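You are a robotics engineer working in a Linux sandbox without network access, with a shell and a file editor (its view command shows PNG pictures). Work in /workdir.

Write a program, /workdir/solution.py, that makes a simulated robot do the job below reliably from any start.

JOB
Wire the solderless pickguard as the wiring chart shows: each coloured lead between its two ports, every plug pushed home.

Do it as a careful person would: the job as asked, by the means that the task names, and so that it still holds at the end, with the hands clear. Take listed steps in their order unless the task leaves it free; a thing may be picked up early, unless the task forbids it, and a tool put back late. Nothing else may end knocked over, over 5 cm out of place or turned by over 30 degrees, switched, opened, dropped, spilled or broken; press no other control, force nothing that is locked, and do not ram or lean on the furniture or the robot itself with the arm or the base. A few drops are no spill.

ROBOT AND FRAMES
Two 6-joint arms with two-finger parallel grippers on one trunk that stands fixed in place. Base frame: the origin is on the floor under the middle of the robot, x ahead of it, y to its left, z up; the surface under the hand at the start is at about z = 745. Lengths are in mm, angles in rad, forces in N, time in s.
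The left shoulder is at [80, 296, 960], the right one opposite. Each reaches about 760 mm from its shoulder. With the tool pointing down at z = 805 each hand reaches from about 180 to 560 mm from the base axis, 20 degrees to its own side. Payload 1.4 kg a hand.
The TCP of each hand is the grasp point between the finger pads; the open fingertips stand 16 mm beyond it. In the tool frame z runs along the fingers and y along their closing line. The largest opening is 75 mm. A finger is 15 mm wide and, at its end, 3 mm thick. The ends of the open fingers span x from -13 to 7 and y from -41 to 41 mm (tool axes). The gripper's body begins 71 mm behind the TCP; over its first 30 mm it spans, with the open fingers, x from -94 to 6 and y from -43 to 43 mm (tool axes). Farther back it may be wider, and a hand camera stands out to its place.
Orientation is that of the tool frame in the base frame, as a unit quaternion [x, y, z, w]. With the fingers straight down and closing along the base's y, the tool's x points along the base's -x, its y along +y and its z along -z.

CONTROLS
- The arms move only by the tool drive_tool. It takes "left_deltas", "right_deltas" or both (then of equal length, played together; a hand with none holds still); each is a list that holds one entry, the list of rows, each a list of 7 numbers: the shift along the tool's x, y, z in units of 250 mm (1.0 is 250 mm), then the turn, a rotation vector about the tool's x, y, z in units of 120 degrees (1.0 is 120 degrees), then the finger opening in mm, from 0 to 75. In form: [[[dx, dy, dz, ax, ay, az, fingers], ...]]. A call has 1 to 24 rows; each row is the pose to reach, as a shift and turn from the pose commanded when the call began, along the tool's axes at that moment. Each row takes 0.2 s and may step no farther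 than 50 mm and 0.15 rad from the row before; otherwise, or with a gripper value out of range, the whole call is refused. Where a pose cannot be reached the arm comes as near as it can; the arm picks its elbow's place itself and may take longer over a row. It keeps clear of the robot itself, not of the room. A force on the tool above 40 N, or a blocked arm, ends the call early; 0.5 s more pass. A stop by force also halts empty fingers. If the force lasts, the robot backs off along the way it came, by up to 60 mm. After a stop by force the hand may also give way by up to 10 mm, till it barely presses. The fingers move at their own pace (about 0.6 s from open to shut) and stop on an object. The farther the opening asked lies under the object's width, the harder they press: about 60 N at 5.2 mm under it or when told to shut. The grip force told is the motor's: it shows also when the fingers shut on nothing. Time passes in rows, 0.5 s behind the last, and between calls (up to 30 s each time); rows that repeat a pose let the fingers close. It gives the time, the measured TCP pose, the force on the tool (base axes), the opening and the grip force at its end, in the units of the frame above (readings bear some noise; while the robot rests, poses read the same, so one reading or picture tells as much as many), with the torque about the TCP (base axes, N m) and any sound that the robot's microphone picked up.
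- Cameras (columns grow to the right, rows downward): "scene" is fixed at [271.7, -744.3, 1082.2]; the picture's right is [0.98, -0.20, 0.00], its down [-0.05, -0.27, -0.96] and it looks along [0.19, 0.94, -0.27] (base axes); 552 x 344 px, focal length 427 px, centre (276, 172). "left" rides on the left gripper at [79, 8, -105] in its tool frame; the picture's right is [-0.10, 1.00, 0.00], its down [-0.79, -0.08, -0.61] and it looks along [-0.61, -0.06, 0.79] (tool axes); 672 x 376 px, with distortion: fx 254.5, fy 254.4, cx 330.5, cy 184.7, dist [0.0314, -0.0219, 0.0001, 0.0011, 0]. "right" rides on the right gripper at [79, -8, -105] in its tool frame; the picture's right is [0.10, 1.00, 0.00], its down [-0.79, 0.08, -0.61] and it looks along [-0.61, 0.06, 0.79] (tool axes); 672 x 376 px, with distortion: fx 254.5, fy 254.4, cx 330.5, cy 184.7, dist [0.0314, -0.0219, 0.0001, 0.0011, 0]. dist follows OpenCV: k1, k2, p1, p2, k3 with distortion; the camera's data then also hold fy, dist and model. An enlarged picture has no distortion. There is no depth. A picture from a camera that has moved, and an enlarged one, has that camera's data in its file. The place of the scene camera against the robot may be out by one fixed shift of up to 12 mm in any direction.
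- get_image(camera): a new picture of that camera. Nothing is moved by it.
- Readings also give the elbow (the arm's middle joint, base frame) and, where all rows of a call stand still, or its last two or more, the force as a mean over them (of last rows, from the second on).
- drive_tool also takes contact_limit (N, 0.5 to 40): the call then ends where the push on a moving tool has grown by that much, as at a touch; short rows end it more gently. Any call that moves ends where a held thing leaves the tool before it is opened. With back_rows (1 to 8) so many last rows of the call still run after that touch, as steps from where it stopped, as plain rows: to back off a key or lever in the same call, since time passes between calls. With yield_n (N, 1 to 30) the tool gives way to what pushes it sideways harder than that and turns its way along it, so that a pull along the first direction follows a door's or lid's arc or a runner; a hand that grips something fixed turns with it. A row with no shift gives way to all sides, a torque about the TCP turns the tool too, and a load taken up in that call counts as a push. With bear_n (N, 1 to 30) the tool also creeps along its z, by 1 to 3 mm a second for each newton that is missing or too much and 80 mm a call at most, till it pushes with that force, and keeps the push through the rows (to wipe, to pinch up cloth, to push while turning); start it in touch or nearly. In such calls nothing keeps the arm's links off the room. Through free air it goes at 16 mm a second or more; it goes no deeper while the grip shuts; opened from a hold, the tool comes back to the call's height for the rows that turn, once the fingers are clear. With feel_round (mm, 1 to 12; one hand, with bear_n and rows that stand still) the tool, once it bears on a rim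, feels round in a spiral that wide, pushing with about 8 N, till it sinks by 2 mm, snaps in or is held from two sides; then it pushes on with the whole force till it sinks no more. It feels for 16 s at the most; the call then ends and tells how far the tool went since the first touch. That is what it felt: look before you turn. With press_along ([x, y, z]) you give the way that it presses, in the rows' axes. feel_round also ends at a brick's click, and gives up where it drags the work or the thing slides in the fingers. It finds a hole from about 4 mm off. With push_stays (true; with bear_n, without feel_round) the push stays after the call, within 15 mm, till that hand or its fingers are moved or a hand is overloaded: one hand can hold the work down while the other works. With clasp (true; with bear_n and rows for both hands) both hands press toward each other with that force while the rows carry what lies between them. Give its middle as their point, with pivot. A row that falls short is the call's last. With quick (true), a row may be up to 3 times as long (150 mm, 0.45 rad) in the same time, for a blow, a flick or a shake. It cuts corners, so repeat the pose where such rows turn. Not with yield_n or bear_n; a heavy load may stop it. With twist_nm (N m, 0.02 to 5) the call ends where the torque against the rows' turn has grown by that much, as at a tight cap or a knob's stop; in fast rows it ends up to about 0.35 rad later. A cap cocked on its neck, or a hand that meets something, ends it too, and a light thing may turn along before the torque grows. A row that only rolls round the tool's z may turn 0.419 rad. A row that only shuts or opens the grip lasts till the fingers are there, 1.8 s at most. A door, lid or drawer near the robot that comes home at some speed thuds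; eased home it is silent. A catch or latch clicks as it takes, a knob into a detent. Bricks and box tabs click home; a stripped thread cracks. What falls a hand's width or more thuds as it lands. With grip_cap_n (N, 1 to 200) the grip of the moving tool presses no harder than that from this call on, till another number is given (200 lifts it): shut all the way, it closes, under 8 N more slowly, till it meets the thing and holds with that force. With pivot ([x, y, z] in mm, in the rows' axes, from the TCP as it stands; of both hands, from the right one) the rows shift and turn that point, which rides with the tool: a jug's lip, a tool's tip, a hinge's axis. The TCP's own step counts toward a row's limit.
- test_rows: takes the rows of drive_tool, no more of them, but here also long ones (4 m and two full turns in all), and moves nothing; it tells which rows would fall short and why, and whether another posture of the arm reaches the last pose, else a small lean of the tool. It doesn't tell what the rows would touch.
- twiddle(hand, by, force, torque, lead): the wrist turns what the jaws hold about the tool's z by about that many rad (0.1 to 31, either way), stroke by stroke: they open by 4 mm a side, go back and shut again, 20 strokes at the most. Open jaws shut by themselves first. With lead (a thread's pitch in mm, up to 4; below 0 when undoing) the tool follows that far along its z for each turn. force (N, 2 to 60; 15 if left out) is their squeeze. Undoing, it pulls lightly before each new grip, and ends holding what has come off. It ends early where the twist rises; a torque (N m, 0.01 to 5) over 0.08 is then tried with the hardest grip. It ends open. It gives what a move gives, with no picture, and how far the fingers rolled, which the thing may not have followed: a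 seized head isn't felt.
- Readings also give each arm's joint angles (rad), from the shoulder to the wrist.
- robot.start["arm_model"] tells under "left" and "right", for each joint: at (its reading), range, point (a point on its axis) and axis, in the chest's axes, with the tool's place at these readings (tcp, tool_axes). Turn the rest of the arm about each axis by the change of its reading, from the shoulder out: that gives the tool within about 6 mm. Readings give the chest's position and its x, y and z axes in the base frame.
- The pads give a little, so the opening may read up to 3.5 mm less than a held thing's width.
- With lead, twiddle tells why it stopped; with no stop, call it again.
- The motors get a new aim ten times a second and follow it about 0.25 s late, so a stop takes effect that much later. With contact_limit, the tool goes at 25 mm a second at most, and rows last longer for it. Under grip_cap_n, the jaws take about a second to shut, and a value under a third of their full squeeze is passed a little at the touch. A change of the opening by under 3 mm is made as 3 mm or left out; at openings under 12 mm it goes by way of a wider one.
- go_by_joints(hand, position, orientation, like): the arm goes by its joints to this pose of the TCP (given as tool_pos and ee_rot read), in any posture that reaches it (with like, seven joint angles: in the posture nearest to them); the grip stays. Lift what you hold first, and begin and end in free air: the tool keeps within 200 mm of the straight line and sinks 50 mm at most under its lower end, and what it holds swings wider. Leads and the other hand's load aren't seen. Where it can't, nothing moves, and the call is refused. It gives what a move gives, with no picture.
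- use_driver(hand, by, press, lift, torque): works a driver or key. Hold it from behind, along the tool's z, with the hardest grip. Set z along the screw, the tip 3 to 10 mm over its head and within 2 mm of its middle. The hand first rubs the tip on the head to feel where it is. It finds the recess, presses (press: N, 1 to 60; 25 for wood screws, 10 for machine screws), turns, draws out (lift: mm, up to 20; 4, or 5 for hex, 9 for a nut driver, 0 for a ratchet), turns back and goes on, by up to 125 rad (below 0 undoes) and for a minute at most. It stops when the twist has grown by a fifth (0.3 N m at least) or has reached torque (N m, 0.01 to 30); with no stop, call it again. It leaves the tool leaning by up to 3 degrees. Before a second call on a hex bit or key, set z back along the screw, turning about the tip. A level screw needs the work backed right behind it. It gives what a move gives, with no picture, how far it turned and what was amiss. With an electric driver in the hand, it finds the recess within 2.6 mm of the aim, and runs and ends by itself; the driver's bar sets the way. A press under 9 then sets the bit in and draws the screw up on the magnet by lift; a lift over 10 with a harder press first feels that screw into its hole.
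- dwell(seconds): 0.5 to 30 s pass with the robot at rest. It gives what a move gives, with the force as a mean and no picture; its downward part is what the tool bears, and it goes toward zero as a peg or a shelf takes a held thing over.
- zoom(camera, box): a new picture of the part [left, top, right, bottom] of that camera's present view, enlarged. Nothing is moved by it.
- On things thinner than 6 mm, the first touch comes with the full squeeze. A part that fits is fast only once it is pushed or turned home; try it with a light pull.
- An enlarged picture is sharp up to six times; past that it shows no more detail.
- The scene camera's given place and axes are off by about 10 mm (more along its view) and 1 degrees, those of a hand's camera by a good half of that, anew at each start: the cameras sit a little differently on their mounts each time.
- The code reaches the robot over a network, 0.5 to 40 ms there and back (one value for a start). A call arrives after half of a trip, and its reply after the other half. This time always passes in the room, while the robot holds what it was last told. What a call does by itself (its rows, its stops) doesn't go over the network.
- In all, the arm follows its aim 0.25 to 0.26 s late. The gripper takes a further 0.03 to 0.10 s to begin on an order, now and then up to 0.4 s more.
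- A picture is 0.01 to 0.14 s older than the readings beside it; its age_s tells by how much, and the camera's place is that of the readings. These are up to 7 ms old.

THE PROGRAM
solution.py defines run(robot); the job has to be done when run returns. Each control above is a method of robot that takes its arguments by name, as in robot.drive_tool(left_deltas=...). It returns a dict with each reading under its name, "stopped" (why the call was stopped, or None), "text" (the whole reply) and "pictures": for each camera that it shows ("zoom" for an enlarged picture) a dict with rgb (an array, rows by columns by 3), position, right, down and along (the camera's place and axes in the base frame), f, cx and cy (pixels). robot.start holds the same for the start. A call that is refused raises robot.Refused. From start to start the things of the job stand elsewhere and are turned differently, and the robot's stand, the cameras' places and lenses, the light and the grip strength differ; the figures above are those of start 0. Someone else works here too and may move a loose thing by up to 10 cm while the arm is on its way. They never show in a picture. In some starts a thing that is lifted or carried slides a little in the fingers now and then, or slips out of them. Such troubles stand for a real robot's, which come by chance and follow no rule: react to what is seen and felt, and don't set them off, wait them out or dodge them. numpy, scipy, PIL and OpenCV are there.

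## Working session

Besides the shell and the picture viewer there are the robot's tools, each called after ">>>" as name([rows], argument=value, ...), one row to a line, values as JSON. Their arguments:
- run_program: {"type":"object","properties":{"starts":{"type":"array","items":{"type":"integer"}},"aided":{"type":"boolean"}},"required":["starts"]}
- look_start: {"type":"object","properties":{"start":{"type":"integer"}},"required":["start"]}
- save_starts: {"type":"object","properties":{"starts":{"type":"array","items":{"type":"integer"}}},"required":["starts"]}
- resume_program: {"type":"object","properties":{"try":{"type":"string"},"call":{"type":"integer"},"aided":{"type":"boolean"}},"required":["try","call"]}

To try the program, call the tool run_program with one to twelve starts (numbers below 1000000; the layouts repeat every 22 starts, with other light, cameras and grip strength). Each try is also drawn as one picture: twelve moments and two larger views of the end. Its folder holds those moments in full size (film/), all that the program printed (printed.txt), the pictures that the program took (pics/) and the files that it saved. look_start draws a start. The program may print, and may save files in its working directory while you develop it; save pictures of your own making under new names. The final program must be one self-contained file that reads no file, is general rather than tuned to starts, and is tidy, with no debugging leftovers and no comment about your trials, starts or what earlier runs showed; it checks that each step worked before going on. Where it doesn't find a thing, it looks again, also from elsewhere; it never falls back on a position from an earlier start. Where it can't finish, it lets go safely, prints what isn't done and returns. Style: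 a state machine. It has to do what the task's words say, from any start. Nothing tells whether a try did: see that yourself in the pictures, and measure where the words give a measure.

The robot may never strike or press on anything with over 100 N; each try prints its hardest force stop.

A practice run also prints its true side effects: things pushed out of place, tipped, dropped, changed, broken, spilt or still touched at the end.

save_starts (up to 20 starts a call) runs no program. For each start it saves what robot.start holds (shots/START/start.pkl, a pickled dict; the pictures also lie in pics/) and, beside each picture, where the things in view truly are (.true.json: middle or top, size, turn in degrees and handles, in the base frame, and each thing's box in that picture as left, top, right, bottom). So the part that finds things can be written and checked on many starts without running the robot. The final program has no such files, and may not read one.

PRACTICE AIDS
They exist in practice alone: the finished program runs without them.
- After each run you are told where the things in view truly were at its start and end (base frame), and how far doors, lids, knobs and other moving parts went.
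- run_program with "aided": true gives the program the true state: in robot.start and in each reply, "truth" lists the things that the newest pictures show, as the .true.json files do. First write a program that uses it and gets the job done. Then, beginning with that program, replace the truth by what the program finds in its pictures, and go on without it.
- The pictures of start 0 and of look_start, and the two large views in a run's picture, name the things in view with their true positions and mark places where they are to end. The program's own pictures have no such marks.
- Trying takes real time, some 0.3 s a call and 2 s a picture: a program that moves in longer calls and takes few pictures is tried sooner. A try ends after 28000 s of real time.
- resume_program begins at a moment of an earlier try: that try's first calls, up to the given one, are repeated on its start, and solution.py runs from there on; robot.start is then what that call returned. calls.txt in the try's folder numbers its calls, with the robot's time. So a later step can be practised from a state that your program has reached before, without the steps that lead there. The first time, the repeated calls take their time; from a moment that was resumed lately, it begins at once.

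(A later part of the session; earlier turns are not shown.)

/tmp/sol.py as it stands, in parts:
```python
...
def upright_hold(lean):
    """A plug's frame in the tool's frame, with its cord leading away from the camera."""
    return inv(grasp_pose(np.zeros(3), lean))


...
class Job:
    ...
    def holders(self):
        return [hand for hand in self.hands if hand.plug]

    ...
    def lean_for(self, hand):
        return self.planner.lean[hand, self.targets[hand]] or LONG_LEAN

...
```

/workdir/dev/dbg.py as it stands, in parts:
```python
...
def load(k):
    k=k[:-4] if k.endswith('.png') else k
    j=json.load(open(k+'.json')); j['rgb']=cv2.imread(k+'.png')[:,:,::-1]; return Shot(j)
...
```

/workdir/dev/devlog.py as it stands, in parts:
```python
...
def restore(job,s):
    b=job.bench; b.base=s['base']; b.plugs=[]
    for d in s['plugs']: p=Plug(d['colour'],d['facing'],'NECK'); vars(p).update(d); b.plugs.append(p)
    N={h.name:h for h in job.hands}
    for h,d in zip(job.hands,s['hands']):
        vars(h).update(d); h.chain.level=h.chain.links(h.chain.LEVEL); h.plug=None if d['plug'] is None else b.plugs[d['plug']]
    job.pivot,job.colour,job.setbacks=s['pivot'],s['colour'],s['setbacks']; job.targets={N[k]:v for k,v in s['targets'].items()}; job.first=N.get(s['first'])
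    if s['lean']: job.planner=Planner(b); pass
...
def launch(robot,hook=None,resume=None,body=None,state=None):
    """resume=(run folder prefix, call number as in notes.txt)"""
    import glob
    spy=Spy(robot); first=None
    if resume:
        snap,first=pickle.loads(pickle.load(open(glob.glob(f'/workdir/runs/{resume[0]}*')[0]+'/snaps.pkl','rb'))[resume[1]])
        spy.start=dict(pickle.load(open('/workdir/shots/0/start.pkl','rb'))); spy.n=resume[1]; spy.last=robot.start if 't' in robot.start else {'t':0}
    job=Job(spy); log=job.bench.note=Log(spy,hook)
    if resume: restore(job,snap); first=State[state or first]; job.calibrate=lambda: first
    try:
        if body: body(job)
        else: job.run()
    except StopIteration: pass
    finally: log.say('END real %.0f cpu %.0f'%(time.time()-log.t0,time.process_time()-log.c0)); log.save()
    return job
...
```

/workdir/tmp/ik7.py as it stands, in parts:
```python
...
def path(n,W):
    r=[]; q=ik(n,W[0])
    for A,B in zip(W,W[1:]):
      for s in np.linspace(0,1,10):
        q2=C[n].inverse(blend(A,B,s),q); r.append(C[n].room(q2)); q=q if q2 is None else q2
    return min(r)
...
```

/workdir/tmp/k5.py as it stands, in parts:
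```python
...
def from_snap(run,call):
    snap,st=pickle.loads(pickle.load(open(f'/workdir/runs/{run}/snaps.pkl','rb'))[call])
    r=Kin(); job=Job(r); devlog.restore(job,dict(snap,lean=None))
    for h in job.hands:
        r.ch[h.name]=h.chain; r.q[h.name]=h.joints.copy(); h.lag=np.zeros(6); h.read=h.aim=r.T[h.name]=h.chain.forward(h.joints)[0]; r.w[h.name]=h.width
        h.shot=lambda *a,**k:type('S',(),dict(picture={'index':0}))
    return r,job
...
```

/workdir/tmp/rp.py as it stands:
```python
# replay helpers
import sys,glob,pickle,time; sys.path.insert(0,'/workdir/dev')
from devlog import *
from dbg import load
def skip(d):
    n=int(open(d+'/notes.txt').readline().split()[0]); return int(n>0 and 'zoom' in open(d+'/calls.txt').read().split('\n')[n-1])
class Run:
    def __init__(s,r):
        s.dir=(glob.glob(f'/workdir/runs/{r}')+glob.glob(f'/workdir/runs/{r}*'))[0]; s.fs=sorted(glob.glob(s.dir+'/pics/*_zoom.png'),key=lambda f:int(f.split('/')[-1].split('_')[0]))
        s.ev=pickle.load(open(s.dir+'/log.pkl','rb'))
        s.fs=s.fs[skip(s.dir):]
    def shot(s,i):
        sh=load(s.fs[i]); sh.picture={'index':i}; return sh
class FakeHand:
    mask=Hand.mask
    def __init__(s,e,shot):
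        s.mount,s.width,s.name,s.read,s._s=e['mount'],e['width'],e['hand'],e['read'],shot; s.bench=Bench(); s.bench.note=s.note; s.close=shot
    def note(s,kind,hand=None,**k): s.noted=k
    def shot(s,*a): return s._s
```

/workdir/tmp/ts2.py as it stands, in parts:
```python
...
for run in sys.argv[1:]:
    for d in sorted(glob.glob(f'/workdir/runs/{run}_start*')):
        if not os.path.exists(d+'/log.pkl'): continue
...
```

```bash
cd /workdir; grep -n -E "=====|TROUBLE|arrange|face|release|no way|glide|loose" runs/039_start255/notes.txt | awk -F: '{print $2 $3}' | sed -n '/FETCH/,/SEAT/p' | cut -c1-230
```

```text
377 t507.8 ===== FETCH purple ['VOLUME OUT', 'JACK SIG'] real 814 cpu 75
382 t511.4 r     loose  [ -84.09 -312.96   21.61] up [10.86 -2.92] yaw -16 share 0.76 219 [165] merit 0.98 off 20 deg [  1.58   1.84 -10.74]
383 t511.4 r     loose  [  76.29 -348.52   -0.34] up [-48.82   8.44] yaw 167 share 0.56 154 [166] merit 0.41 off 170 deg [-3.35  6.63  4.61]
388 t521.2 r     loose  [ -83.81 -312.98   21.15] up [10.38 -1.98] yaw -16 share 0.65 220 [169] merit 0.87 off 1 deg [ 0.03 -0.07  0.54]
390 t526.5 r     loose  [ -84.1  -313.15   21.49] up [ 9.95 -2.  ] yaw -16 share 0.68 219 [170] merit 0.73 off 0 deg [-0.22  0.01 -0.43]
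392 t529.6 r     loose  [ -84.44 -313.07   21.57] up [ 9.7  -1.64] yaw -16 share 0.47 217 [171] merit 0.23 off 1 deg [ 0.02 -0.23 -0.27]
393 t532.5 ===== LIFT purple ['VOLUME OUT', 'JACK SIG'] real 862 cpu 91
395 t537.8 ===== CATCH purple ['VOLUME OUT', 'JACK SIG'] real 872 cpu 91
398 t546.3 l     loose  [ 102.54 -167.02  456.68] up [-24.08  21.32] yaw 136 share 0.77 205 [172] merit 1.08 off 56 deg [ 2.14 10.6   8.71]
398 t546.3 l      no way u=[ 0.56 -0.02 -0.83] looks=1
400 t556.0 l      glide k=0 of=1 detour=0.0 margin=35
402 t562.8 ===== CATCH purple ['VOLUME OUT', 'JACK SIG'] real 912 cpu 98
406 t573.9 l     loose  [ 126.13 -213.3   469.67] up [ 25.67 -13.31] yaw -37 share 0.87 221 [173] merit 1.57 off 166 deg [18.97 33.64  0.31]
406 t573.9 l      arrange u=[ 0.5  -0.08 -0.86] tool=[1. 0. 0.] pads=[ 0. -1. -0.] score=1.17 at=[ 450. -110. 1250.] turn=15.0 rise=0.0 n=7
406 t573.9 l      glide k=0 of=1 detour=0.0 margin=35
411 t597.2 l     loose  [  77.   -165.41  516.19] up [27.63 -8.51] yaw -26 share 0.89 217 [174] merit 1.56 off 4 deg [-2.9  -1.08 -1.29]
413 t603.3 l     loose  [  76.61 -165.39  515.02] up [26.95 -8.19] yaw -26 share 0.72 214 [175] merit 1.18 off 1 deg [-0.29 -0.08 -1.19]
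415 t606.6 l     loose  [  76.42 -165.07  514.81] up [26.99 -8.11] yaw -26 share 0.68 211 [176] merit 1.10 off 0 deg [ 0.19  0.18 -0.34]
416 t610.2 ===== EXCHANGE purple ['VOLUME OUT', 'JACK SIG'] real 997 cpu 117
416 t610.2 r      glide k=5 of=26 detour=0.0 margin=18.0
418 t617.7 l      face cost=241.1 along=[0.04 1.   0.  ] leaving=[0.89 0.02 0.46] n=26
418 t617.7 l      release limit=0
434 t633.5 l      glide k=0 of=1 detour=0.0 margin=35
436 t640.1 ===== CATCH purple ['VOLUME OUT', 'JACK SIG'] real 1040 cpu 118
439 t646.4 l     loose  [  91.36 -160.27  441.54] up [ 39.38 -29.51] yaw 146 share 0.88 293 [179] merit 1.45 off 169 deg [ -4.56  11.94 -11.05]
439 t646.4 l      no way u=[ 0.86 -0.02  0.51] looks=1
441 t656.6 l      glide k=0 of=1 detour=0.0 margin=35
443 t663.6 ===== CATCH purple ['VOLUME OUT', 'JACK SIG'] real 1074 cpu 125
447 t674.4 l     loose  [ 133.72 -215.23  456.81] up [-46.67  19.71] yaw -26 share 0.96 218 [180] merit 1.64 off 37 deg [22.04 19.73 -5.38]
447 t674.4 l      arrange u=[0.88 0.03 0.47] tool=[ 0.87  0.   -0.5 ] pads=[0. 1. 0.] score=1.09 at=[ 450. -110. 1250.] turn=0.0 rise=0.0 n=36
447 t674.4 l      glide k=0 of=1 detour=0.0 margin=35
452 t698.6 l     loose  [  88.35 -169.23  505.34] up [-46.16  21.41] yaw -25 share 0.95 221 [181] merit 1.67 off 2 deg [-2.62 -1.3  -0.92]
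454 t704.7 l     loose  [  87.6  -168.43  504.99] up [-45.11  20.4 ] yaw -23 share 0.99 186 [182] merit 1.43 off 3 deg [ 0.44  0.8  -0.7 ]
456 t707.5 l     loose  [  87.19 -168.16  504.43] up [-44.51  20.04] yaw -23 share 0.94 186 [183] merit 1.28 off 1 deg [ 0.05  0.22 -0.71]
457 t710.8 ===== EXCHANGE purple ['VOLUME OUT', 'JACK SIG'] real 1157 cpu 144
457 t710.8 r      glide k=39 of=49 detour=0.0 margin=18.0
459 t719.5 l      face cost=275.86 along=[0.04 1.   0.  ] leaving=[ 0.99  0.01 -0.15] n=49
459 t719.5 l      release limit=0
477 t737.0 l      glide k=0 of=1 detour=0.0 margin=35
479 t745.6 ===== CATCH purple ['VOLUME OUT', 'JACK SIG'] real 1215 cpu 146
482 t751.9 l     loose  [  87.4  -157.33  446.05] up [ 31.6  -47.42] yaw 105 share 0.85 226 [186] merit 1.25 off 172 deg [ -5.24  15.63 -13.97]
482 t751.9 l      no way u=[0.99 0.03 0.1 ] looks=1
484 t761.6 l      glide k=0 of=1 detour=0.0 margin=35
486 t768.4 ===== CATCH purple ['VOLUME OUT', 'JACK SIG'] real 1245 cpu 153
490 t779.2 l     loose  [ 133.99 -214.95  459.67] up [-46.93  32.5 ] yaw -79 share 0.93 219 [187] merit 1.57 off 15 deg [22.33 21.6  -4.84]
492 t786.7 l     loose  [ 134.4  -214.13  458.79] up [-47.21  32.02] yaw -73 share 0.94 218 [188] merit 1.57 off 1 deg [ 0.74 -0.64 -0.82]
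493 t789.8 !!!!! TROUBLE the arms are in each other's way
494 t789.8 ===== RECOVER purple ['VOLUME OUT', 'JACK SIG'] real 1292 cpu 162
498 t795.0 l      glide k=0 of=1 detour=0.0 margin=35
500 t801.8 ===== LIFT purple ['VOLUME OUT', 'JACK SIG'] real 1304 cpu 162
500 t801.8 ===== CATCH purple ['VOLUME OUT', 'JACK SIG'] real 1304 cpu 162
504 t812.7 l     loose  [ 112.53 -177.81  407.13] up [ 17.24 -54.09] yaw 90 share 0.80 256 [190] merit 1.29 off 156 deg [-0.62 -8.44  7.98]
504 t812.7 l      arrange u=[0.99 0.04 0.14] tool=[0. 0. 1.] pads=[ 0. -1.  0.] score=1.2 at=[ 405.  -95. 1090.] turn=0.0 rise=0.0 n=73
504 t812.7 l      glide k=0 of=1 detour=0.0 margin=35
509 t836.6 l     loose  [  35.28 -138.24  348.62] up [ 18.59 -53.65] yaw 102 share 0.75 262 [191] merit 1.06 off 2 deg [ 1.01 -0.45 -1.24]
511 t842.6 l     loose  [  32.44 -136.62  346.12] up [ 18.88 -53.5 ] yaw 105 share 0.65 251 [192] merit 1.02 off 1 deg [-2.32  0.14 -3.4 ]
513 t845.7 l     loose  [  32.58 -138.6   348.51] up [ 18.84 -53.67] yaw 107 share 0.66 228 [193] merit 1.03 off 1 deg [-0.36  0.35  3.07]
515 t849.8 l     loose  [  33.84 -136.62  348.45] up [ 19.17 -53.56] yaw 102 share 0.63 228 [194] merit 1.06 off 1 deg [ 1.87  0.85 -1.15]
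517 t853.8 l     loose  [  34.07 -136.38  348.16] up [ 19.05 -53.59] yaw 105 share 0.65 228 [195] merit 1.08 off 0 deg [ 0.27 -0.12 -0.32]
518 t857.4 ===== EXCHANGE purple ['VOLUME OUT', 'JACK SIG'] real 1393 cpu 184
518 t857.4 r      glide k=0 of=1 detour=0.0 margin=18.0
519 t861.6 l      face cost=-8.8 along=[-0.23  0.44 -0.87] leaving=[ 0.98 -0.01  0.21] n=1
519 t861.6 l      release limit=0
535 t877.2 l      glide k=0 of=1 detour=0.0 margin=35
537 t884.0 !!!!! TROUBLE the purple plug is still not caught squarely
538 t884.0 ===== RECOVER purple ['VOLUME OUT', 'JACK SIG'] real 1432 cpu 185
541 t887.5 ===== LIFT purple ['VOLUME OUT', 'JACK SIG'] real 1435 cpu 185
541 t887.5 ===== CATCH purple ['VOLUME OUT', 'JACK SIG'] real 1435 cpu 185
544 t894.6 l     loose  [  91.79 -169.61  449.22] up [-34.26  43.48] yaw 122 share 0.92 205 [199] merit 1.22 off 16 deg [-9.37 11.66 -2.53]
546 t901.8 l     loose  [  81.81 -153.28  442.68] up [ 34.08 -43.27] yaw 127 share 0.82 228 [200] merit 1.21 off 180 deg [  2.79  14.04 -14.29]
551 t909.4 !!!!! TROUBLE the left hand cannot reach where it is to go
552 t909.4 ===== RECOVER purple ['VOLUME OUT', 'JACK SIG'] real 1473 cpu 193
556 t914.6 l      glide k=0 of=1 detour=0.0 margin=35
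558 t921.5 ===== LIFT purple ['VOLUME OUT', 'JACK SIG'] real 1484 cpu 193
558 t921.5 ===== CATCH purple ['VOLUME OUT', 'JACK SIG'] real 1484 cpu 193
562 t932.3 l     loose  [ 133.36 -210.33  457.78] up [-50.9  22. ] yaw -33 share 0.99 212 [202] merit 1.61 off 28 deg [24.73 22.9  -7.62]
563 t939.7 !!!!! TROUBLE the arms are in each other's way
564 t939.7 ===== RECOVER purple ['VOLUME OUT', 'JACK SIG'] real 1515 cpu 199
568 t944.9 l      glide k=0 of=1 detour=0.0 margin=35
569 t950.4 ===== LIFT purple ['VOLUME OUT', 'JACK SIG'] real 1524 cpu 199
569 t950.4 ===== CATCH purple ['VOLUME OUT', 'JACK SIG'] real 1524 cpu 199
573 t961.2 l     loose  [ 111.39 -180.63  407.05] up [ 23.02 -49.34] yaw 114 share 0.84 287 [204] merit 1.37 off 163 deg [ -3.9  -10.21   9.31]
573 t961.2 l      arrange u=[0.95 0.01 0.31] tool=[0. 0. 1.] pads=[ 0. -1.  0.] score=1.2 at=[ 470. -110. 1180.] turn=0.0 rise=0.0 n=70
573 t961.2 l      glide k=0 of=1 detour=0.0 margin=35
578 t984.0 l     loose  [  97.25 -154.55  439.8 ] up [ 24.29 -48.61] yaw 119 share 0.76 263 [205] merit 1.10 off 2 deg [ 0.63  2.99 -0.24]
580 t990.0 l     loose  [  96.03 -155.77  441.88] up [ 22.6  -49.79] yaw 117 share 0.65 248 [206] merit 0.80 off 2 deg [-1.42  0.87  2.13]
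582 t992.9 l     loose  [  94.14 -154.61  439.2 ] up [ 24.26 -48.38] yaw 116 share 0.65 241 [207] merit 0.88 off 3 deg [-1.45  0.09 -3.16]
584 t996.6 l     loose  [  96.32 -152.22  440.28] up [ 23.09 -48.9 ] yaw 119 share 0.56 244 [208] merit 0.88 off 2 deg [ 3.13  1.36 -0.04]
586 t1000.4 l     loose  [  96.65 -152.85  440.21] up [ 24.61 -48.36] yaw 115 share 0.66 233 [209] merit 0.96 off 2 deg [-0.   -0.62  0.35]
587 t1003.5 ===== EXCHANGE purple ['VOLUME OUT', 'JACK SIG'] real 1605 cpu 220
587 t1003.5 r      glide k=0 of=42 detour=0.0 margin=18.0
588 t1008.8 l      face cost=-18.43 along=[ 0.27  0.42 -0.87] leaving=[ 0.96 -0.    0.27] n=42
588 t1008.8 l      release limit=15
606 t1026.5 l      glide k=0 of=1 detour=0.0 margin=35
608 t1033.3 !!!!! TROUBLE the purple plug is still not caught squarely
609 t1033.3 ===== RECOVER purple ['VOLUME OUT', 'JACK SIG'] real 1651 cpu 222
612 t1036.7 ===== LIFT purple ['VOLUME OUT', 'JACK SIG'] real 1653 cpu 222
612 t1036.7 ===== CATCH purple ['VOLUME OUT', 'JACK SIG'] real 1653 cpu 222
615 t1044.0 l     loose  [  79.63 -156.75  439.8 ] up [ 45.35 -27.82] yaw 158 share 0.76 277 [213] merit 1.42 off 163 deg [ -9.42  19.5  -17.43]
615 t1044.0 l      no way u=[ 0.93 -0.06  0.37] looks=1
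617 t1052.7 l      glide k=0 of=1 detour=0.0 margin=35
619 t1059.7 ===== CATCH purple ['VOLUME OUT', 'JACK SIG'] real 1687 cpu 228
623 t1070.8 l     loose  [ 134.44 -209.69  456.24] up [-52.28  11.76] yaw -18 share 0.95 217 [214] merit 1.68 off 41 deg [25.56 21.33 -8.52]
623 t1070.8 l      arrange u=[0.93 0.03 0.35] tool=[ 0. -1.  0.] pads=[ 0. -0. -1.] score=1.08 at=[ 405.  -95. 1090.] turn=15.0 rise=0.0 n=44
623 t1070.8 l      glide k=0 of=1 detour=0.0 margin=35
628 t1093.6 l     loose  [  47.27 -154.86  341.54] up [-52.83  -1.3 ] yaw 1 share 0.90 212 [215] merit 1.48 off 3 deg [ 3.65 -9.32  3.31]
630 t1099.4 l     loose  [  44.54 -154.85  341.42] up [-53.42   0.4 ] yaw 8 share 0.79 248 [216] merit 1.32 off 3 deg [-2.58 -0.69 -0.62]
632 t1102.2 l     loose  [  44.46 -153.77  340.83] up [-53.05   0.34] yaw 3 share 0.75 248 [217] merit 1.23 off 2 deg [ 0.09  0.26 -1.2 ]
634 t1106.2 l     loose  [  46.3  -151.55  340.82] up [-52.56  -1.77] yaw -1 share 0.72 242 [218] merit 1.29 off 3 deg [ 1.8   1.81 -1.34]
636 t1109.9 l     loose  [  46.11 -151.53  340.74] up [-53.06   0.  ] yaw 3 share 0.74 247 [219] merit 1.22 off 2 deg [-0.16 -0.09 -0.1 ]
637 t1112.8 ===== EXCHANGE purple ['VOLUME OUT', 'JACK SIG'] real 1769 cpu 247
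637 t1112.8 r      glide k=0 of=44 detour=0.0 margin=18.0
639 t1123.5 l      face cost=56.4 along=[ 0.02  0.5  -0.87] leaving=[ 0.97 -0.24 -0.05] n=44
639 t1123.5 l      release limit=15
657 t1141.1 l      glide k=0 of=1 detour=0.0 margin=35
659 t1147.9 !!!!! TROUBLE the purple plug is still not caught squarely
660 t1147.9 ===== RECOVER purple ['VOLUME OUT', 'JACK SIG'] real 1819 cpu 249
663 t1151.3 ===== LIFT purple ['VOLUME OUT', 'JACK SIG'] real 1823 cpu 249
663 t1151.3 ===== CATCH purple ['VOLUME OUT', 'JACK SIG'] real 1823 cpu 249
666 t1158.2 l     loose  [  87.61 -154.38  443.2 ] up [-10.66 -54.75] yaw 110 share 0.75 249 [223] merit 1.37 off 128 deg [ -1.62  17.71 -13.36]
666 t1158.2 l      no way u=[ 0.96 -0.13  0.23] looks=1
668 t1166.9 l      glide k=0 of=1 detour=0.0 margin=35
670 t1173.7 ===== CATCH purple ['VOLUME OUT', 'JACK SIG'] real 1851 cpu 254
674 t1184.6 l     loose  [ 129.61 -214.76  454.49] up [-10.39  54.33] yaw -52 share 0.98 214 [224] merit 1.71 off 34 deg [17.92 21.32 -7.39]
676 t1191.4 l     loose  [ 129.26 -214.39  453.26] up [-9.58 54.26] yaw -55 share 0.83 218 [225] merit 1.25 off 1 deg [-0.22 -0.75 -1.07]
678 t1194.1 l     loose  [ 128.51 -214.78  453.3 ] up [-9.93 54.29] yaw -54 share 0.97 217 [226] merit 1.48 off 0 deg [-0.81 -0.12  0.21]
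680 t1197.0 ===== LOWER purple ['VOLUME OUT', 'JACK SIG'] real 1886 cpu 263
680 t1197.0 r      glide k=0 of=1 detour=0.0 margin=18.0
687 t1208.7 ===== SEAT purple ['VOLUME OUT', 'JACK SIG'] real 1908 cpu 263
```

```bash
cd /workdir; for r in 039_start277 039_start299 039_start321 038_start233 038_start211 036_start79 036_start101; do echo "## $r"; sed -n '/FETCH purple/,/SEAT purple/p' runs/$r/notes.txt | grep -E "===== (CATCH|EXCH|LOWER)|TROUBLE|arrange|face|release|no way|loose" | awk '/=====/{print;f=1;next} /loose/{if(f)print;f=0;next} {print}' | cut -c1-170 | sed 's/\[.VOLUME.*//; s/share.*off/off/'; done
```

```text
## 039_start277
386 t534.5 ===== CATCH purple 
389 t543.0 l     loose  [ 104.11 -167.03  459.2 ] up [-25.6   18.31] yaw 138 off 58 deg [ 3.33 10.35 11.89]
389 t543.0 l      no way u=[ 0.55 -0.05 -0.84] looks=1
393 t559.3 ===== CATCH purple 
397 t570.0 l     loose  [ 125.56 -214.61  466.32] up [ 27.92 -14.6 ] yaw 140 off 123 deg [18.13 32.79 -1.57]
397 t570.0 l      no way u=[-0.54  0.1  -0.84] looks=2
401 t587.5 ===== CATCH purple 
405 t598.4 l     loose  [ 110.82 -173.99  416.66] up [-22.9   25.26] yaw 122 off 54 deg [ 2.31 -1.32 14.74]
405 t598.4 l      arrange u=[ 0.59 -0.09 -0.8 ] tool=[ 0. -1.  0.] pads=[ 0. -0. -1.] score=0.76 at=[ 390.  -20. 1330.] turn=60.0 rise=34.0 n=4
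420 t643.9 ===== EXCHANGE purple 
422 t654.8 l      face cost=175.4 along=[0.04 1.   0.  ] leaving=[ 0.86 -0.26  0.45] n=40
422 t654.8 l      release limit=15
442 t678.6 ===== CATCH purple 
445 t684.9 l     loose  [  98.51 -163.32  442.22] up [-25.93 -40.59] yaw 96 off 117 deg [ 0.06  6.62 -5.18]
445 t684.9 l      no way u=[ 0.77 -0.33  0.54] looks=1
449 t701.2 ===== CATCH purple 
453 t712.0 l     loose  [ 126.75 -217.57  447.24] up [22.97 42.91] yaw -80 off 73 deg [ 14.    16.77 -14.41]
453 t712.0 l      arrange u=[ 0.79 -0.32  0.53] tool=[ 0.47  0.   -0.88] pads=[0. 1. 0.] score=1.03 at=[ 405.  -95. 1090.] turn=30.0 rise=0.0 n=88
468 t754.9 ===== LOWER purple 
## 039_start299
374 t512.9 ===== CATCH purple 
377 t521.4 l     loose  [ 105.21 -165.47  460.02] up [-23.3   18.75] yaw 139 off 59 deg [ 3.34 10.63 11.5 ]
377 t521.4 l      no way u=[ 0.52 -0.02 -0.85] looks=1
381 t537.4 ===== CATCH purple 
385 t548.2 l     loose  [ 127.8  -212.01  467.85] up [ 25.44 -13.98] yaw -38 off 167 deg [19.64 33.02 -2.05]
385 t548.2 l      arrange u=[ 0.5  -0.07 -0.86] tool=[1. 0. 0.] pads=[ 0. -1. -0.] score=1.18 at=[ 450. -110. 1250.] turn=15.0 rise=0.0 n=15
395 t583.1 ===== EXCHANGE purple 
397 t590.7 l      face cost=241.08 along=[0.04 1.   0.  ] leaving=[0.89 0.02 0.46] n=29
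397 t590.7 l      release limit=0
414 t611.7 ===== CATCH purple 
417 t618.1 l     loose  [  93.57 -160.15  441.83] up [ 43.92 -25.18] yaw 150 off 162 deg [ -5.3   10.5  -10.66]
417 t618.1 l      no way u=[ 0.88 -0.    0.47] looks=1
421 t634.2 ===== CATCH purple 
425 t645.1 l     loose  [ 136.8  -212.78  457.7 ] up [-48.75  16.89] yaw -26 off 38 deg [23.97 21.05 -6.83]
425 t645.1 l      arrange u=[0.9  0.04 0.43] tool=[ 0. -1.  0.] pads=[ 0. -0. -1.] score=1.06 at=[ 405.  -95. 1090.] turn=30.0 rise=0.0 n=50
439 t688.0 ===== EXCHANGE purple 
441 t698.0 l      face cost=155.46 along=[ 0.03  0.77 -0.64] leaving=[ 0.95 -0.3  -0.12] n=39
441 t698.0 l      release limit=15
462 t723.2 ===== CATCH purple 
465 t729.4 l     loose  [  86.29 -153.52  445.03] up [ 22.67 -51.29] yaw 171 off 164 deg [ -2.96  17.74 -14.93]
465 t729.4 l      no way u=[ 0.93 -0.3   0.21] looks=1
469 t746.1 ===== CATCH purple 
473 t756.8 l     loose  [ 134.66 -216.04  455.28] up [-32.6   45.46] yaw -1 off 21 deg [20.86 19.62 -7.19]
483 t779.3 ===== LOWER purple 
## 039_start321
367 t495.4 ===== CATCH purple 
370 t503.8 l     loose  [ 101.66 -162.45  455.33] up [-28.13  27.07] yaw 139 off 47 deg [-0.09  7.21  6.92]
370 t503.8 l      no way u=[ 0.68  0.02 -0.73] looks=1
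374 t520.6 ===== CATCH purple 
378 t531.3 l     loose  [ 124.92 -213.04  466.41] up [ 25.62 -13.97] yaw -38 off 167 deg [17.28 32.61 -2.56]
378 t531.3 l      arrange u=[ 0.5  -0.07 -0.86] tool=[1. 0. 0.] pads=[ 0. -1. -0.] score=1.18 at=[ 450. -110. 1250.] turn=15.0 rise=0.0 n=16
388 t566.3 ===== EXCHANGE purple 
390 t575.2 l      face cost=238.94 along=[-0.47  0.88  0.  ] leaving=[0.89 0.02 0.46] n=29
390 t575.2 l      release limit=0
409 t597.8 ===== CATCH purple 
412 t604.1 l     loose  [  86.65 -158.03  440.43] up [ 38.27 -27.05] yaw 149 off 167 deg [ -8.2   12.08 -15.37]
412 t604.1 l      no way u=[ 0.82 -0.04  0.58] looks=1
416 t620.8 ===== CATCH purple 
420 t631.5 l     loose  [ 135.76 -213.49  450.87] up [-45.5   16.27] yaw -20 off 43 deg [ 21.86  18.35 -10.81]
420 t631.5 l      arrange u=[ 0.84 -0.    0.54] tool=[ 0.87  0.   -0.5 ] pads=[0. 1. 0.] score=1.07 at=[ 450. -110. 1250.] turn=15.0 rise=0.0 n=44
431 t668.5 ===== EXCHANGE purple 
433 t683.9 l      face cost=183.89 along=[-0.44  0.83 -0.34] leaving=[ 0.99 -0.   -0.15] n=57
433 t683.9 l      release limit=0
453 t707.4 ===== CATCH purple 
456 t713.6 l     loose  [  87.3  -152.23  440.93] up [-25.83 -50.23] yaw 50 off 111 deg [ -1.88  14.29 -17.01]
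456 t713.6 l      arrange u=[0.99 0.04 0.17] tool=[ 0.47  0.   -0.88] pads=[0. 1. 0.] score=0.87 at=[ 470. -110. 1180.] turn=-60.0 rise=0.0 n=3
468 t750.0 ===== LOWER purple 
## 038_start233
375 t518.8 ===== CATCH purple 
378 t527.2 l     loose  [ 103.97 -165.93  458.84] up [-24.01  21.5 ] yaw 137 off 56 deg [ 3.16 10.87  9.21]
378 t527.2 l      no way u=[ 0.56 -0.01 -0.83] looks=1
381 t541.3 ===== CATCH purple 
385 t552.0 l     loose  [ 124.72 -211.56  467.38] up [ 24.69 -14.79] yaw -38 off 168 deg [18.43 32.63 -2.46]
385 t552.0 l      arrange u=[ 0.5  -0.06 -0.86] tool=[1. 0. 0.] pads=[ 0. -1. -0.] score=1.18 at=[ 450. -110. 1250.] turn=15.0 rise=0.0 n=20
395 t586.3 ===== EXCHANGE purple 
397 t594.5 l      face cost=238.38 along=[-0.47  0.88  0.  ] leaving=[0.89 0.02 0.46] n=29
397 t594.5 l      release limit=0
414 t614.4 ===== CATCH purple 
417 t620.7 l     loose  [  84.92 -160.41  441.66] up [ 50.74 -13.61] yaw 164 off 148 deg [-10.06  13.45 -12.83]
417 t620.7 l      no way u=[0.92 0.   0.4 ] looks=1
420 t634.5 ===== CATCH purple 
424 t645.6 l     loose  [ 134.51 -208.92  450.56] up [-53.46   2.03] yaw -14 off 50 deg [ 26.17  17.53 -12.48]
424 t645.6 l      arrange u=[0.93 0.07 0.36] tool=[ 0. -1.  0.] pads=[ 0. -0. -1.] score=1.07 at=[ 405.  -95. 1090.] turn=15.0 rise=0.0 n=50
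434 t678.3 ===== EXCHANGE purple 
436 t688.8 l      face cost=61.19 along=[ 0.02  0.5  -0.87] leaving=[ 0.94 -0.32 -0.08] n=37
436 t688.8 l      release limit=15
455 t711.2 ===== CATCH purple 
458 t718.1 l     loose  [  84.09 -151.07  442.08] up [  4.59 -57.04] yaw 174 off 143 deg [ -2.37  20.51 -17.19]
458 t718.1 l      no way u=[ 0.97 -0.26  0.05] looks=1
461 t731.5 ===== CATCH purple 
465 t742.3 l     loose  [ 128.6  -216.34  453.13] up [-16.45  54.73] yaw 1 off 29 deg [16.97 18.72 -9.7 ]
472 t758.4 ===== LOWER purple 
## 038_start211
367 t508.6 ===== CATCH purple 
370 t517.2 l     loose  [ 104.74 -165.96  461.1 ] up [-27.6   22.79] yaw 140 off 52 deg [ 2.34  9.63 12.25]
370 t517.2 l      no way u=[ 0.62 -0.01 -0.78] looks=1
373 t531.1 ===== CATCH purple 
377 t541.9 l     loose  [ 127.66 -212.58  467.89] up [ 27.26 -15.07] yaw -38 off 167 deg [18.62 31.99 -0.34]
377 t541.9 l      arrange u=[ 0.54 -0.07 -0.84] tool=[1. 0. 0.] pads=[ 0. -1. -0.] score=1.12 at=[ 450. -110. 1250.] turn=15.0 rise=0.0 n=14
387 t576.4 ===== EXCHANGE purple 
389 t584.6 l      face cost=239.9 along=[-0.47  0.88  0.  ] leaving=[0.89 0.02 0.46] n=29
389 t584.6 l      release limit=0
406 t604.6 ===== CATCH purple 
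409 t610.9 l     loose  [  92.22 -173.3   451.23] up [ 3.79 51.3 ] yaw 149 off 59 deg [-13.33   7.58   3.19]
409 t610.9 l      arrange u=[ 0.67  0.59 -0.44] tool=[ 0.34  0.   -0.94] pads=[0. 1. 0.] score=0.94 at=[ 420. -110. 1330.] turn=45.0 rise=34.0 n=31
415 t634.4 l      no way u=[ 0.91 -0.08  0.42] looks=1
419 t649.1 ===== CATCH purple 
423 t659.7 l     loose  [ 161.07 -220.    464.41] up [ 30.97 -21.25] yaw -25 off 165 deg [36.56  6.1  13.08]
425 t665.7 !!!!! TROUBLE the purple plug is not seen hanging from its cord
432 t686.7 ===== CATCH purple 
436 t697.5 l     loose  [  85.19 -203.35  403.97] up [51.53  7.48] yaw 177 off 126 deg [-38.95 -10.17   9.17]
436 t697.5 l      arrange u=[0.91 0.07 0.42] tool=[0. 1. 0.] pads=[ 0. -0.  1.] score=1.12 at=[ 405.  -95. 1090.] turn=0.0 rise=0.0 n=44
446 t731.4 ===== EXCHANGE purple 
447 t736.9 l      face cost=-15.49 along=[ 0.26  0.42 -0.87] leaving=[ 0.97  0.19 -0.12] n=40
447 t736.9 l      release limit=15
468 t760.9 ===== CATCH purple 
471 t768.2 l     loose  [  82.25 -160.7   442.55] up [56.71 -2.91] yaw 178 off 135 deg [-11.47  14.83 -13.55]
471 t768.2 l      no way u=[ 0.99 -0.    0.13] looks=1
474 t780.8 ===== CATCH purple 
478 t791.8 l     loose  [ 139.11 -208.05  457.05] up [-56.22  -9.57] yaw -21 off 58 deg [29.36 21.2  -6.73]
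478 t791.8 l      arrange u=[0.99 0.06 0.1 ] tool=[ 0.47  0.   -0.88] pads=[0. 1. 0.] score=0.92 at=[ 470. -110. 1180.] turn=-15.0 rise=0.0 n=3
490 t823.4 !!!!! TROUBLE stopped in row 4 (left hand): the arm was blocked (arm near the other arm); the commanded pose is now the measured one
493 t825.6 ===== LOWER purple 
498 t829.8 !!!!! TROUBLE the right hand cannot reach where it is to go
501 t832.0 ===== LOWER purple 
506 t835.6 !!!!! TROUBLE the right hand cannot reach where it is to go
509 t837.9 ===== LOWER purple 
514 t841.5 !!!!! TROUBLE the right hand cannot reach where it is to go
517 t843.8 ===== LOWER purple 
520 t846.1 !!!!! TROUBLE stopped in row 2 (right hand): the force on the tool passed its limit at 40 N (the readings are from after the stop) (hand on the other arm); the
523 t848.4 ===== LOWER purple 
524 t849.6 !!!!! TROUBLE stopped in row 4 (right hand): the force on the tool passed its limit at 52 N (the readings are from after the stop) (hand on the other arm); the
## 036_start79
389 t492.8 ===== CATCH purple 
392 t501.7 l     loose  [  93.9  -163.35  447.09] up [ 24.27 -15.57] yaw 142 off 169 deg [-5.34  8.6  -3.23]
392 t501.7 l      no way u=[0.5  0.04 0.86] looks=1
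395 t518.9 ===== CATCH purple 
399 t529.8 l     loose  [ 123.7  -212.77  467.16] up [ 29.56 -20.76] yaw -44 off 171 deg [13.33 35.85 -1.54]
399 t529.8 l      arrange u=[ 0.63 -0.07 -0.78] tool=[1. 0. 0.] pads=[ 0. -1. -0.] score=1.12 at=[ 420. -110. 1330.] turn=0.0 rise=17.0 n=34
412 t585.2 ===== EXCHANGE purple 
412 t585.2 l      face cost=180.0 along=[0.04 1.   0.  ] leaving=[0.89 0.02 0.46] n=22
428 t607.4 l      release limit=0 pics=[179]
432 t616.7 ===== CATCH purple 
435 t622.9 l     loose  [  88.18 -160.51  442.77] up [ 44.77 -16.32] yaw 154 off 154 deg [-9.3  11.64 -9.15]
435 t622.9 l      no way u=[0.83 0.05 0.56] looks=1
438 t643.8 ===== CATCH purple 
442 t654.6 l     loose  [ 137.76 -218.42  458.2 ] up [-42.46  13.67] yaw -16 off 49 deg [17.01 18.27  0.59]
442 t654.6 l      arrange u=[ 0.78 -0.01  0.63] tool=[ 0. -1.  0.] pads=[ 0. -0. -1.] score=1.03 at=[ 405.  -95. 1090.] turn=30.0 rise=0.0 n=42
453 t706.6 ===== EXCHANGE purple 
453 t706.6 l      face cost=90.0 along=[0.53 0.85 0.  ] leaving=[ 0.95 -0.28 -0.14] n=21
469 t731.4 l      release limit=15 pics=[188]
474 t741.9 ===== CATCH purple 
477 t749.0 l     loose  [  96.14 -159.89  440.15] up [ 44.88 -33.51] yaw -179 off 168 deg [-3.09  6.96 -9.08]
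477 t749.0 l      no way u=[ 0.97 -0.16  0.21] looks=1
480 t770.7 ===== CATCH purple 
484 t781.5 l     loose  [ 132.86 -217.04  449.85] up [-43.85  35.53] yaw -13 off 14 deg [14.83 17.71 -6.64]
491 t790.1 !!!!! TROUBLE the left hand cannot reach where it is to go
497 t799.2 ===== CATCH purple 
501 t810.1 l     loose  [ 117.63 -183.83  409.49] up [-33.83  44.54] yaw 164 off 16 deg [ -2.57 -15.62  17.18]
509 t822.6 ===== EXCHANGE purple 
509 t822.6 r      face cost=50.0 along=[-0.5  -0.8  -0.34] leaving=[0.99 0.   0.17] n=45
524 t843.5 r      release limit=0 pics=[200]
528 t850.5 ===== CATCH purple 
531 t856.9 r     loose  [ 89.94  58.11 443.19] up [-54.25 -15.49] yaw -134 off 30 deg [15.1  17.64 -9.88]
540 t872.2 ===== LOWER purple 
## 036_start101
378 t496.8 ===== CATCH purple 
381 t505.2 l     loose  [ 108.11 -164.15  448.78] up [-35.    42.99] yaw 135 off 15 deg [4.12 2.05 2.32]
388 t514.9 !!!!! TROUBLE the left hand cannot reach where it is to go
394 t525.9 ===== CATCH purple 
398 t536.7 l     loose  [ 124.49 -210.58  466.51] up [ 29.78 -16.81] yaw -38 off 167 deg [22.14 31.71 -5.71]
398 t536.7 l      arrange u=[ 0.59 -0.07 -0.8 ] tool=[1. 0. 0.] pads=[ 0. -1. -0.] score=1.06 at=[ 420. -110. 1330.] turn=0.0 rise=17.0 n=41
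411 t592.5 ===== EXCHANGE purple 
411 t592.5 l      face cost=135.0 along=[0.04 1.   0.  ] leaving=[0.89 0.03 0.46] n=25
427 t614.5 l      release limit=0 pics=[174]
431 t623.6 ===== CATCH purple 
434 t630.0 l     loose  [  97.22 -161.73  443.26] up [ 38.37 -25.07] yaw 145 off 166 deg [-2.19  6.68 -8.29]
434 t630.0 l      no way u=[0.8  0.02 0.6 ] looks=1
437 t651.3 ===== CATCH purple 
441 t662.1 l     loose  [ 135.53 -210.94  454.08] up [-45.8   12.99] yaw -17 off 46 deg [27.87 17.51 -9.97]
441 t662.1 l      arrange u=[0.83 0.01 0.56] tool=[ 0. -1.  0.] pads=[ 0. -0. -1.] score=1.05 at=[ 405.  -95. 1090.] turn=30.0 rise=0.0 n=46
450 t711.3 ===== EXCHANGE purple 
450 t711.3 l      face cost=135.0 along=[0.53 0.85 0.  ] leaving=[ 0.96 -0.22 -0.14] n=24
468 t739.0 l      release limit=15 pics=[182]
473 t749.6 ===== CATCH purple 
476 t756.7 l     loose  [  98.41 -160.12  440.52] up [55.34 -6.78] yaw -152 off 138 deg [ -0.25   4.91 -10.24]
476 t756.7 l      no way u=[ 0.96 -0.16  0.23] looks=1
479 t778.7 ===== CATCH purple 
483 t789.6 l     loose  [ 137.64 -210.65  453.27] up [-56.23  -4.2 ] yaw 33 off 54 deg [ 29.88  15.62 -10.17]
483 t789.6 l      arrange u=[ 0.98 -0.09  0.18] tool=[ 0.47  0.   -0.88] pads=[0. 1. 0.] score=0.97 at=[ 470. -110. 1180.] turn=-15.0 rise=0.0 n=5
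493 t820.2 ===== EXCHANGE purple 
493 t820.2 !!!!! TROUBLE the hands cannot pass the purple lead
504 t849.2 !!!!! TROUBLE the right hand cannot reach where it is to go
514 t858.4 !!!!! TROUBLE the right hand cannot reach where it is to go
524 t867.9 !!!!! TROUBLE the right hand cannot reach where it is to go
534 t879.4 !!!!! TROUBLE the right hand cannot reach where it is to go
544 t890.2 !!!!! TROUBLE the right hand cannot reach where it is to go
```

```bash
cd /workdir/tmp; cat k5.py | head -30; cat > gp.py <<'EOF'
import os
from rp import *
class Rb: start=pickle.load(open('/workdir/shots/0/start.pkl','rb'))
def job_at(d,n):
    snaps=pickle.load(open(d+'/snaps.pkl','rb')); snap,st=pickle.loads(snaps[n]); job=Job(Rb); restore(job,snap); return job,st
out=[]
for run in sys.argv[1:]:
    for d in sorted(glob.glob(f'/workdir/runs/{run}_start*')):
        if not os.path.exists(d+'/log.pkl'): continue
        ev=pickle.load(open(d+'/log.pkl','rb')); snaps=pickle.load(open(d+'/snaps.pkl','rb'))
        for n in sorted(snaps):
            snap,st=pickle.loads(snaps[n])
            if st!='CATCH': continue
            nxt=min(k for k in snaps if k>n); es=[e for e in ev if n<e['n']<=nxt]
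            lo=[e for e in es if e['kind']=='loose']
            if not lo or any(e['kind'] in('arrange','no way') for e in es): continue
            job,_=job_at(d,n); holder=job.holders[0]; c=holder.other; lean=job.lean_for(c)
            j2,st2=job_at(d,nxt); c=j2.hands[job.hands.index(c)]
            g=[gap(c,lo[0]['frame']@inv(upright_hold(l)),36) for l in (lean,28)]
            out.append(g[0])
            if g[0]<25: print(os.path.basename(d),n,job.colour,lean,np.round(g,1),st2)
print(len(out),np.percentile(out,(0,2,10,50,90)))
EOF
python gp.py 036 038 039
```

```text
from kin import *
import devlog,glob
def from_snap(run,call):
    snap,st=pickle.loads(pickle.load(open(f'/workdir/runs/{run}/snaps.pkl','rb'))[call])
    r=Kin(); job=Job(r); devlog.restore(job,dict(snap,lean=None))
    for h in job.hands:
        r.ch[h.name]=h.chain; r.q[h.name]=h.joints.copy(); h.lag=np.zeros(6); h.read=h.aim=r.T[h.name]=h.chain.forward(h.joints)[0]; r.w[h.name]=h.width
        h.shot=lambda *a,**k:type('S',(),dict(picture={'index':0}))
    return r,job
if __name__=='__main__':
  for run,call in (('036_start101',493),('036_start94',398)):
    r,job=from_snap(run,call); b=job.bench
    b.note=lambda kind,h=None,**k: print('  ',kind,{a:np.round(np.array(v,float),2).tolist() for a,v in k.items() if a!='pics'}) if kind in('face','dir') else None
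    pair.DBG=True
    for h in job.hands: print(h.name,h.square,h.joints,'room',h.room(h.pose),'\n',(inv(b.base)@h.pose)[:3],'\n',h.hold[:3],h.plug.hanging)
    g=job.first; t=time.time()
    print(face_each_other(g,eased(g,overbent(g.plug.hanging),30),eased(g.other,STRAIGHT,50)),time.time()-t)
036_start101 23 white 24 [11.4 11.7] LOWER
036_start101 90 yellow 12 [21.1 21.7] LOWER
036_start101 152 red 12 [22.6 22.7] LOWER
036_start101 228 orange 12 [16.3 16.2] LOWER
036_start101 289 black 20 [19.2 19.7] LOWER
036_start101 437 purple 12 [3.1 2.8] EXCHANGE
036_start101 479 purple 12 [-32.   28.8] RECOVER
036_start66 25 white 12 [16.3 17.1] LOWER
036_start66 184 red 12 [21.9 22.5] LOWER
036_start66 261 orange 12 [17.  17.7] LOWER
036_start66 323 black 12 [16.6 17.6] LOWER
036_start66 422 purple 12 [20.5 21.2] LOWER
036_start66 503 green 12 [15.7 16.7] LOWER
036_start66 570 blue 12 [20.3 20.6] LOWER
036_start69 25 white 16 [15. 16.] LOWER
036_start69 122 yellow 12 [14.4 15.4] LOWER
036_start69 216 red 20 [17.5 17.5] LOWER
036_start69 292 orange 12 [18.5 18.7] LOWER
036_start69 356 black 12 [19.5 20.2] LOWER
036_start69 466 purple 12 [17.7 18. ] LOWER
036_start69 544 green 12 [17.1 17.1] LOWER
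036_start69 609 blue 12 [20.6 21.3] LOWER
036_start70 29 orange 12 [9.  9.2] LOWER
036_start70 208 black 16 [14.9 15. ] LOWER
036_start70 422 purple 16 [17.4 17.9] LOWER
036_start70 600 green 24 [15.2 15.4] LOWER
036_start70 715 white 16 [21.  21.4] LOWER
036_start70 845 red 12 [20.9 21.5] LOWER
036_start70 918 blue 12 [22.6 23.5] LOWER
036_start71 25 orange 24 [16.1 16.3] LOWER
036_start71 156 black 24 [13.8 13.8] LOWER
036_start71 332 purple 24 [15.6 15.8] LOWER
036_start71 445 green 16 [14.3 14.2] LOWER
036_start71 556 white 12 [19.8 20.7] LOWER
036_start71 622 yellow 12 [18.1 19.2] LOWER
036_start71 687 red 12 [18.5 19.2] LOWER
036_start71 754 blue 12 [22.1 22. ] LOWER
036_start72 25 white 12 [15.3 16.3] LOWER
036_start72 535 white 12 [3.4 4.1] LOWER
036_start72 636 yellow 24 [19.8 20.1] LOWER
036_start72 726 red 12 [ 8.4 12. ] EXCHANGE
036_start72 765 red 12 [0.9 1.8] LOWER
036_start72 879 orange 12 [24.2 25.1] LOWER
036_start72 940 black 12 [19.1 19.9] LOWER
036_start72 1037 purple 12 [22.8 23.6] LOWER
036_start72 1104 green 12 [22.6 23.4] LOWER
036_start72 1167 blue 12 [16.8 17.2] LOWER
036_start75 25 orange 24 [19.8 20.1] LOWER
036_start75 91 black 16 [19.7 19.8] LOWER
036_start75 189 purple 16 [16.6 16.6] LOWER
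036_start75 257 green 12 [17.3 17.9] LOWER
036_start75 341 white 12 [16.8 17.7] LOWER
036_start75 451 yellow 24 [21.6 22. ] LOWER
036_start75 521 red 16 [20.  20.5] LOWER
036_start75 588 blue 12 [21.2 21.9] LOWER
036_start79 99 yellow 12 [19.3 19.9] LOWER
036_start79 160 red 12 [17.1 17.1] LOWER
036_start79 238 orange 12 [16.8 17.5] LOWER
036_start79 299 black 24 [20.3 20.6] LOWER
036_start79 438 purple 12 [1.9 1.4] EXCHANGE
036_start79 480 purple 12 [-19.7  21.7] RECOVER
036_start79 528 purple 12 [14.5 26.2] LOWER
036_start79 894 purple 12 [4.1 3.9] EXCHANGE
036_start79 946 purple 12 [11.4 12.2] LOWER
036_start80 27 orange 24 [15.8 16. ] LOWER
036_start80 147 black 24 [20.7 20.9] LOWER
036_start80 308 purple 24 [21.7 21.9] LOWER
036_start80 416 green 16 [21.3 21.9] LOWER
036_start80 527 white 24 [9.4 9.5] LOWER
036_start80 599 yellow 16 [22.3 22.9] LOWER
036_start80 664 red 12 [15.9 16.2] LOWER
036_start80 728 blue 12 [23.1 23.7] LOWER
036_start85 25 white 20 [14.6 15.1] LOWER
036_start85 123 yellow 12 [17.  17.4] LOWER
036_start85 219 red 12 [17.2 17.2] LOWER
036_start85 324 orange 12 [19.6 19.6] LOWER
036_start85 390 black 20 [20.9 21.3] LOWER
036_start85 457 purple 12 [18.5 19.1] LOWER
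036_start85 523 green 12 [22.5 22.5] LOWER
036_start85 606 blue 16 [17.1 16.9] LOWER
036_start87 23 orange 12 [16.3 18. ] LOWER
036_start87 432 purple 12 [19.9 20.6] LOWER
036_start87 584 green 16 [17.3 17.7] LOWER
036_start87 713 white 12 [19.1 18.9] LOWER
036_start87 781 yellow 12 [19.9 20.4] LOWER
036_start87 843 red 12 [23.7 24.1] LOWER
036_start87 909 blue 12 [19.7 20.3] LOWER
036_start94 121 yellow 24 [21.  21.3] LOWER
036_start94 192 red 12 [12.9 18.4] EXCHANGE
036_start94 226 red 12 [3.7 5.5] LOWER
036_start94 382 white 12 [22.8 17.5] RECOVER
038_start198 23 white 12 [18.1 18.6] LOWER
038_start198 117 yellow 24 [18.  18.4] LOWER
038_start198 186 red 12 [16.5 16.7] LOWER
038_start198 266 orange 12 [18.5 19.5] LOWER
038_start198 326 black 12 [21.3 21.6] LOWER
038_start198 431 purple 12 [17.5 18.2] LOWER
038_start198 496 green 12 [18.6 19.6] LOWER
038_start198 561 blue 12 [19.4 20.1] LOWER
038_start199 23 orange 24 [24.  24.2] LOWER
038_start199 91 black 20 [23.5 23.8] LOWER
038_start199 190 purple 20 [16.9 16.9] LOWER
038_start199 255 green 12 [15.  16.1] LOWER
038_start199 331 white 12 [21.7 22.5] LOWER
038_start199 439 yellow 20 [22.5 22.7] LOWER
038_start199 506 red 12 [22.6 23.6] LOWER
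038_start201 23 white 16 [17.  17.6] LOWER
038_start201 127 yellow 12 [15.5 16.1] LOWER
038_start201 223 red 20 [22.  22.5] LOWER
038_start201 297 orange 12 [21.2 21.6] LOWER
038_start201 364 black 12 [21.2 21.2] LOWER
038_start201 463 purple 12 [18.3 18.8] LOWER
038_start201 527 green 12 [19.9 20.1] LOWER
038_start201 591 blue 12 [21.2 21.4] LOWER
038_start202 29 orange 12 [ 9.7 10.8] LOWER
038_start202 226 black 16 [15.4 15.5] LOWER
038_start202 441 purple 16 [17.8 18.1] LOWER
038_start202 606 green 24 [17.6 17.8] LOWER
038_start202 760 white 16 [19.8 20.1] LOWER
038_start202 826 yellow 12 [17.8 18.3] LOWER
038_start202 898 red 12 [17.6 18.1] LOWER
038_start202 963 blue 12 [21.2 22.1] LOWER
038_start203 27 orange 24 [16.2 16.2] LOWER
038_start203 150 black 24 [14.5 14.7] LOWER
038_start203 305 purple 24 [16.6 16.9] LOWER
038_start203 406 green 16 [16.1 16.2] LOWER
038_start203 509 white 12 [20.6 20.9] LOWER
038_start203 573 yellow 12 [19.8 19.8] LOWER
038_start203 640 red 12 [18.8 19.3] LOWER
038_start203 705 blue 12 [19.  19.5] LOWER
038_start204 25 white 12 [16.  16.7] LOWER
038_start204 130 yellow 24 [23.  23.3] LOWER
038_start204 210 red 12 [ 0.9 14.2] EXCHANGE
038_start204 285 red 12 [2.1 2.8] LOWER
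038_start204 361 orange 12 [18.7 19.2] LOWER
038_start204 423 black 12 [19.3 19.7] LOWER
038_start204 522 purple 12 [13.1 13.4] LOWER
038_start204 590 green 12 [18.4 18.9] LOWER
038_start204 654 blue 12 [18.8 18.8] LOWER
038_start211 90 yellow 12 [13.8 14.1] LOWER
038_start211 152 red 12 [13.7 13.9] LOWER
038_start211 225 orange 12 [16.5 17. ] LOWER
038_start211 284 black 20 [22.  22.3] LOWER
038_start211 474 purple 12 [-19.3  15.5] RECOVER
038_start212 25 orange 24 [14.5 14.6] LOWER
038_start212 145 black 24 [19.2 19.3] LOWER
038_start212 311 purple 24 [18.1 18.3] LOWER
038_start212 412 green 16 [19.8 20.1] LOWER
038_start212 519 white 24 [18.3 18.5] LOWER
038_start212 582 yellow 16 [20.6 21.2] LOWER
038_start212 646 red 12 [20.8 21.3] LOWER
038_start212 712 blue 12 [22.  22.9] LOWER
038_start213 25 orange 24 [20.2 20.5] LOWER
038_start213 89 black 12 [22.9 23.3] LOWER
038_start213 185 purple 12 [20.8 21.1] LOWER
038_start213 249 green 12 [20.9 21.3] LOWER
038_start213 328 white 12 [20.7 21. ] LOWER
038_start213 390 yellow 12 [20.  20.4] LOWER
038_start213 455 red 12 [20.  20.1] LOWER
038_start213 519 blue 12 [21.6 21.5] LOWER
038_start217 25 white 20 [18.6 19.2] LOWER
038_start217 119 yellow 12 [17.9 18.2] LOWER
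038_start217 212 red 12 [16.5 17. ] LOWER
038_start217 321 orange 12 [19.4 19.8] LOWER
038_start217 381 black 20 [22.  22.2] LOWER
038_start217 446 purple 12 [19.2 19.3] LOWER
038_start217 509 green 12 [22.1 22.5] LOWER
038_start217 572 blue 16 [17.6 18. ] LOWER
038_start226 25 white 12 [13.6 14.1] LOWER
038_start226 116 yellow 24 [21.7 22. ] LOWER
038_start226 193 red 12 [ 3.  13.1] EXCHANGE
038_start226 269 red 12 [1.7 2.9] LOWER
038_start226 345 orange 12 [22.  22.5] LOWER
038_start226 407 black 12 [23.2 23.9] LOWER
038_start226 499 purple 12 [19.6 20.2] LOWER
038_start226 561 green 12 [20.  20.4] LOWER
038_start226 624 blue 12 [17.5 17.6] LOWER
038_start233 23 white 24 [15.  15.2] LOWER
038_start233 92 yellow 12 [20.5 21. ] LOWER
038_start233 152 red 12 [20.5 20.5] LOWER
038_start233 229 orange 12 [15.3 16.1] LOWER
038_start233 290 black 20 [18.2 18.7] LOWER
038_start233 420 purple 12 [-27.  -28.9] EXCHANGE
038_start233 461 purple 12 [4.4 1.4] LOWER
038_start233 532 green 12 [15.1 15.4] LOWER
038_start233 594 blue 12 [18.9 19.3] LOWER
039_start248 193 red 12 [ 4.9 10.9] EXCHANGE
039_start255 443 purple 12 [-30.3  -8.2] EXCHANGE
039_start255 486 purple 12 [-20.   29.4] RECOVER
039_start255 558 purple 12 [-29.8  -4.4] RECOVER
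039_start255 619 purple 12 [-22.8 -32.6] EXCHANGE
039_start270 198 red 12 [ 4.3 13.4] EXCHANGE
039_start299 421 purple 12 [2.2 2. ] EXCHANGE
039_start299 469 purple 12 [13.6 19.5] LOWER
039_start321 416 purple 12 [-9.1 -3.2] EXCHANGE
320 [-32.01 -19.53  13.59  21.17  81.13]
```

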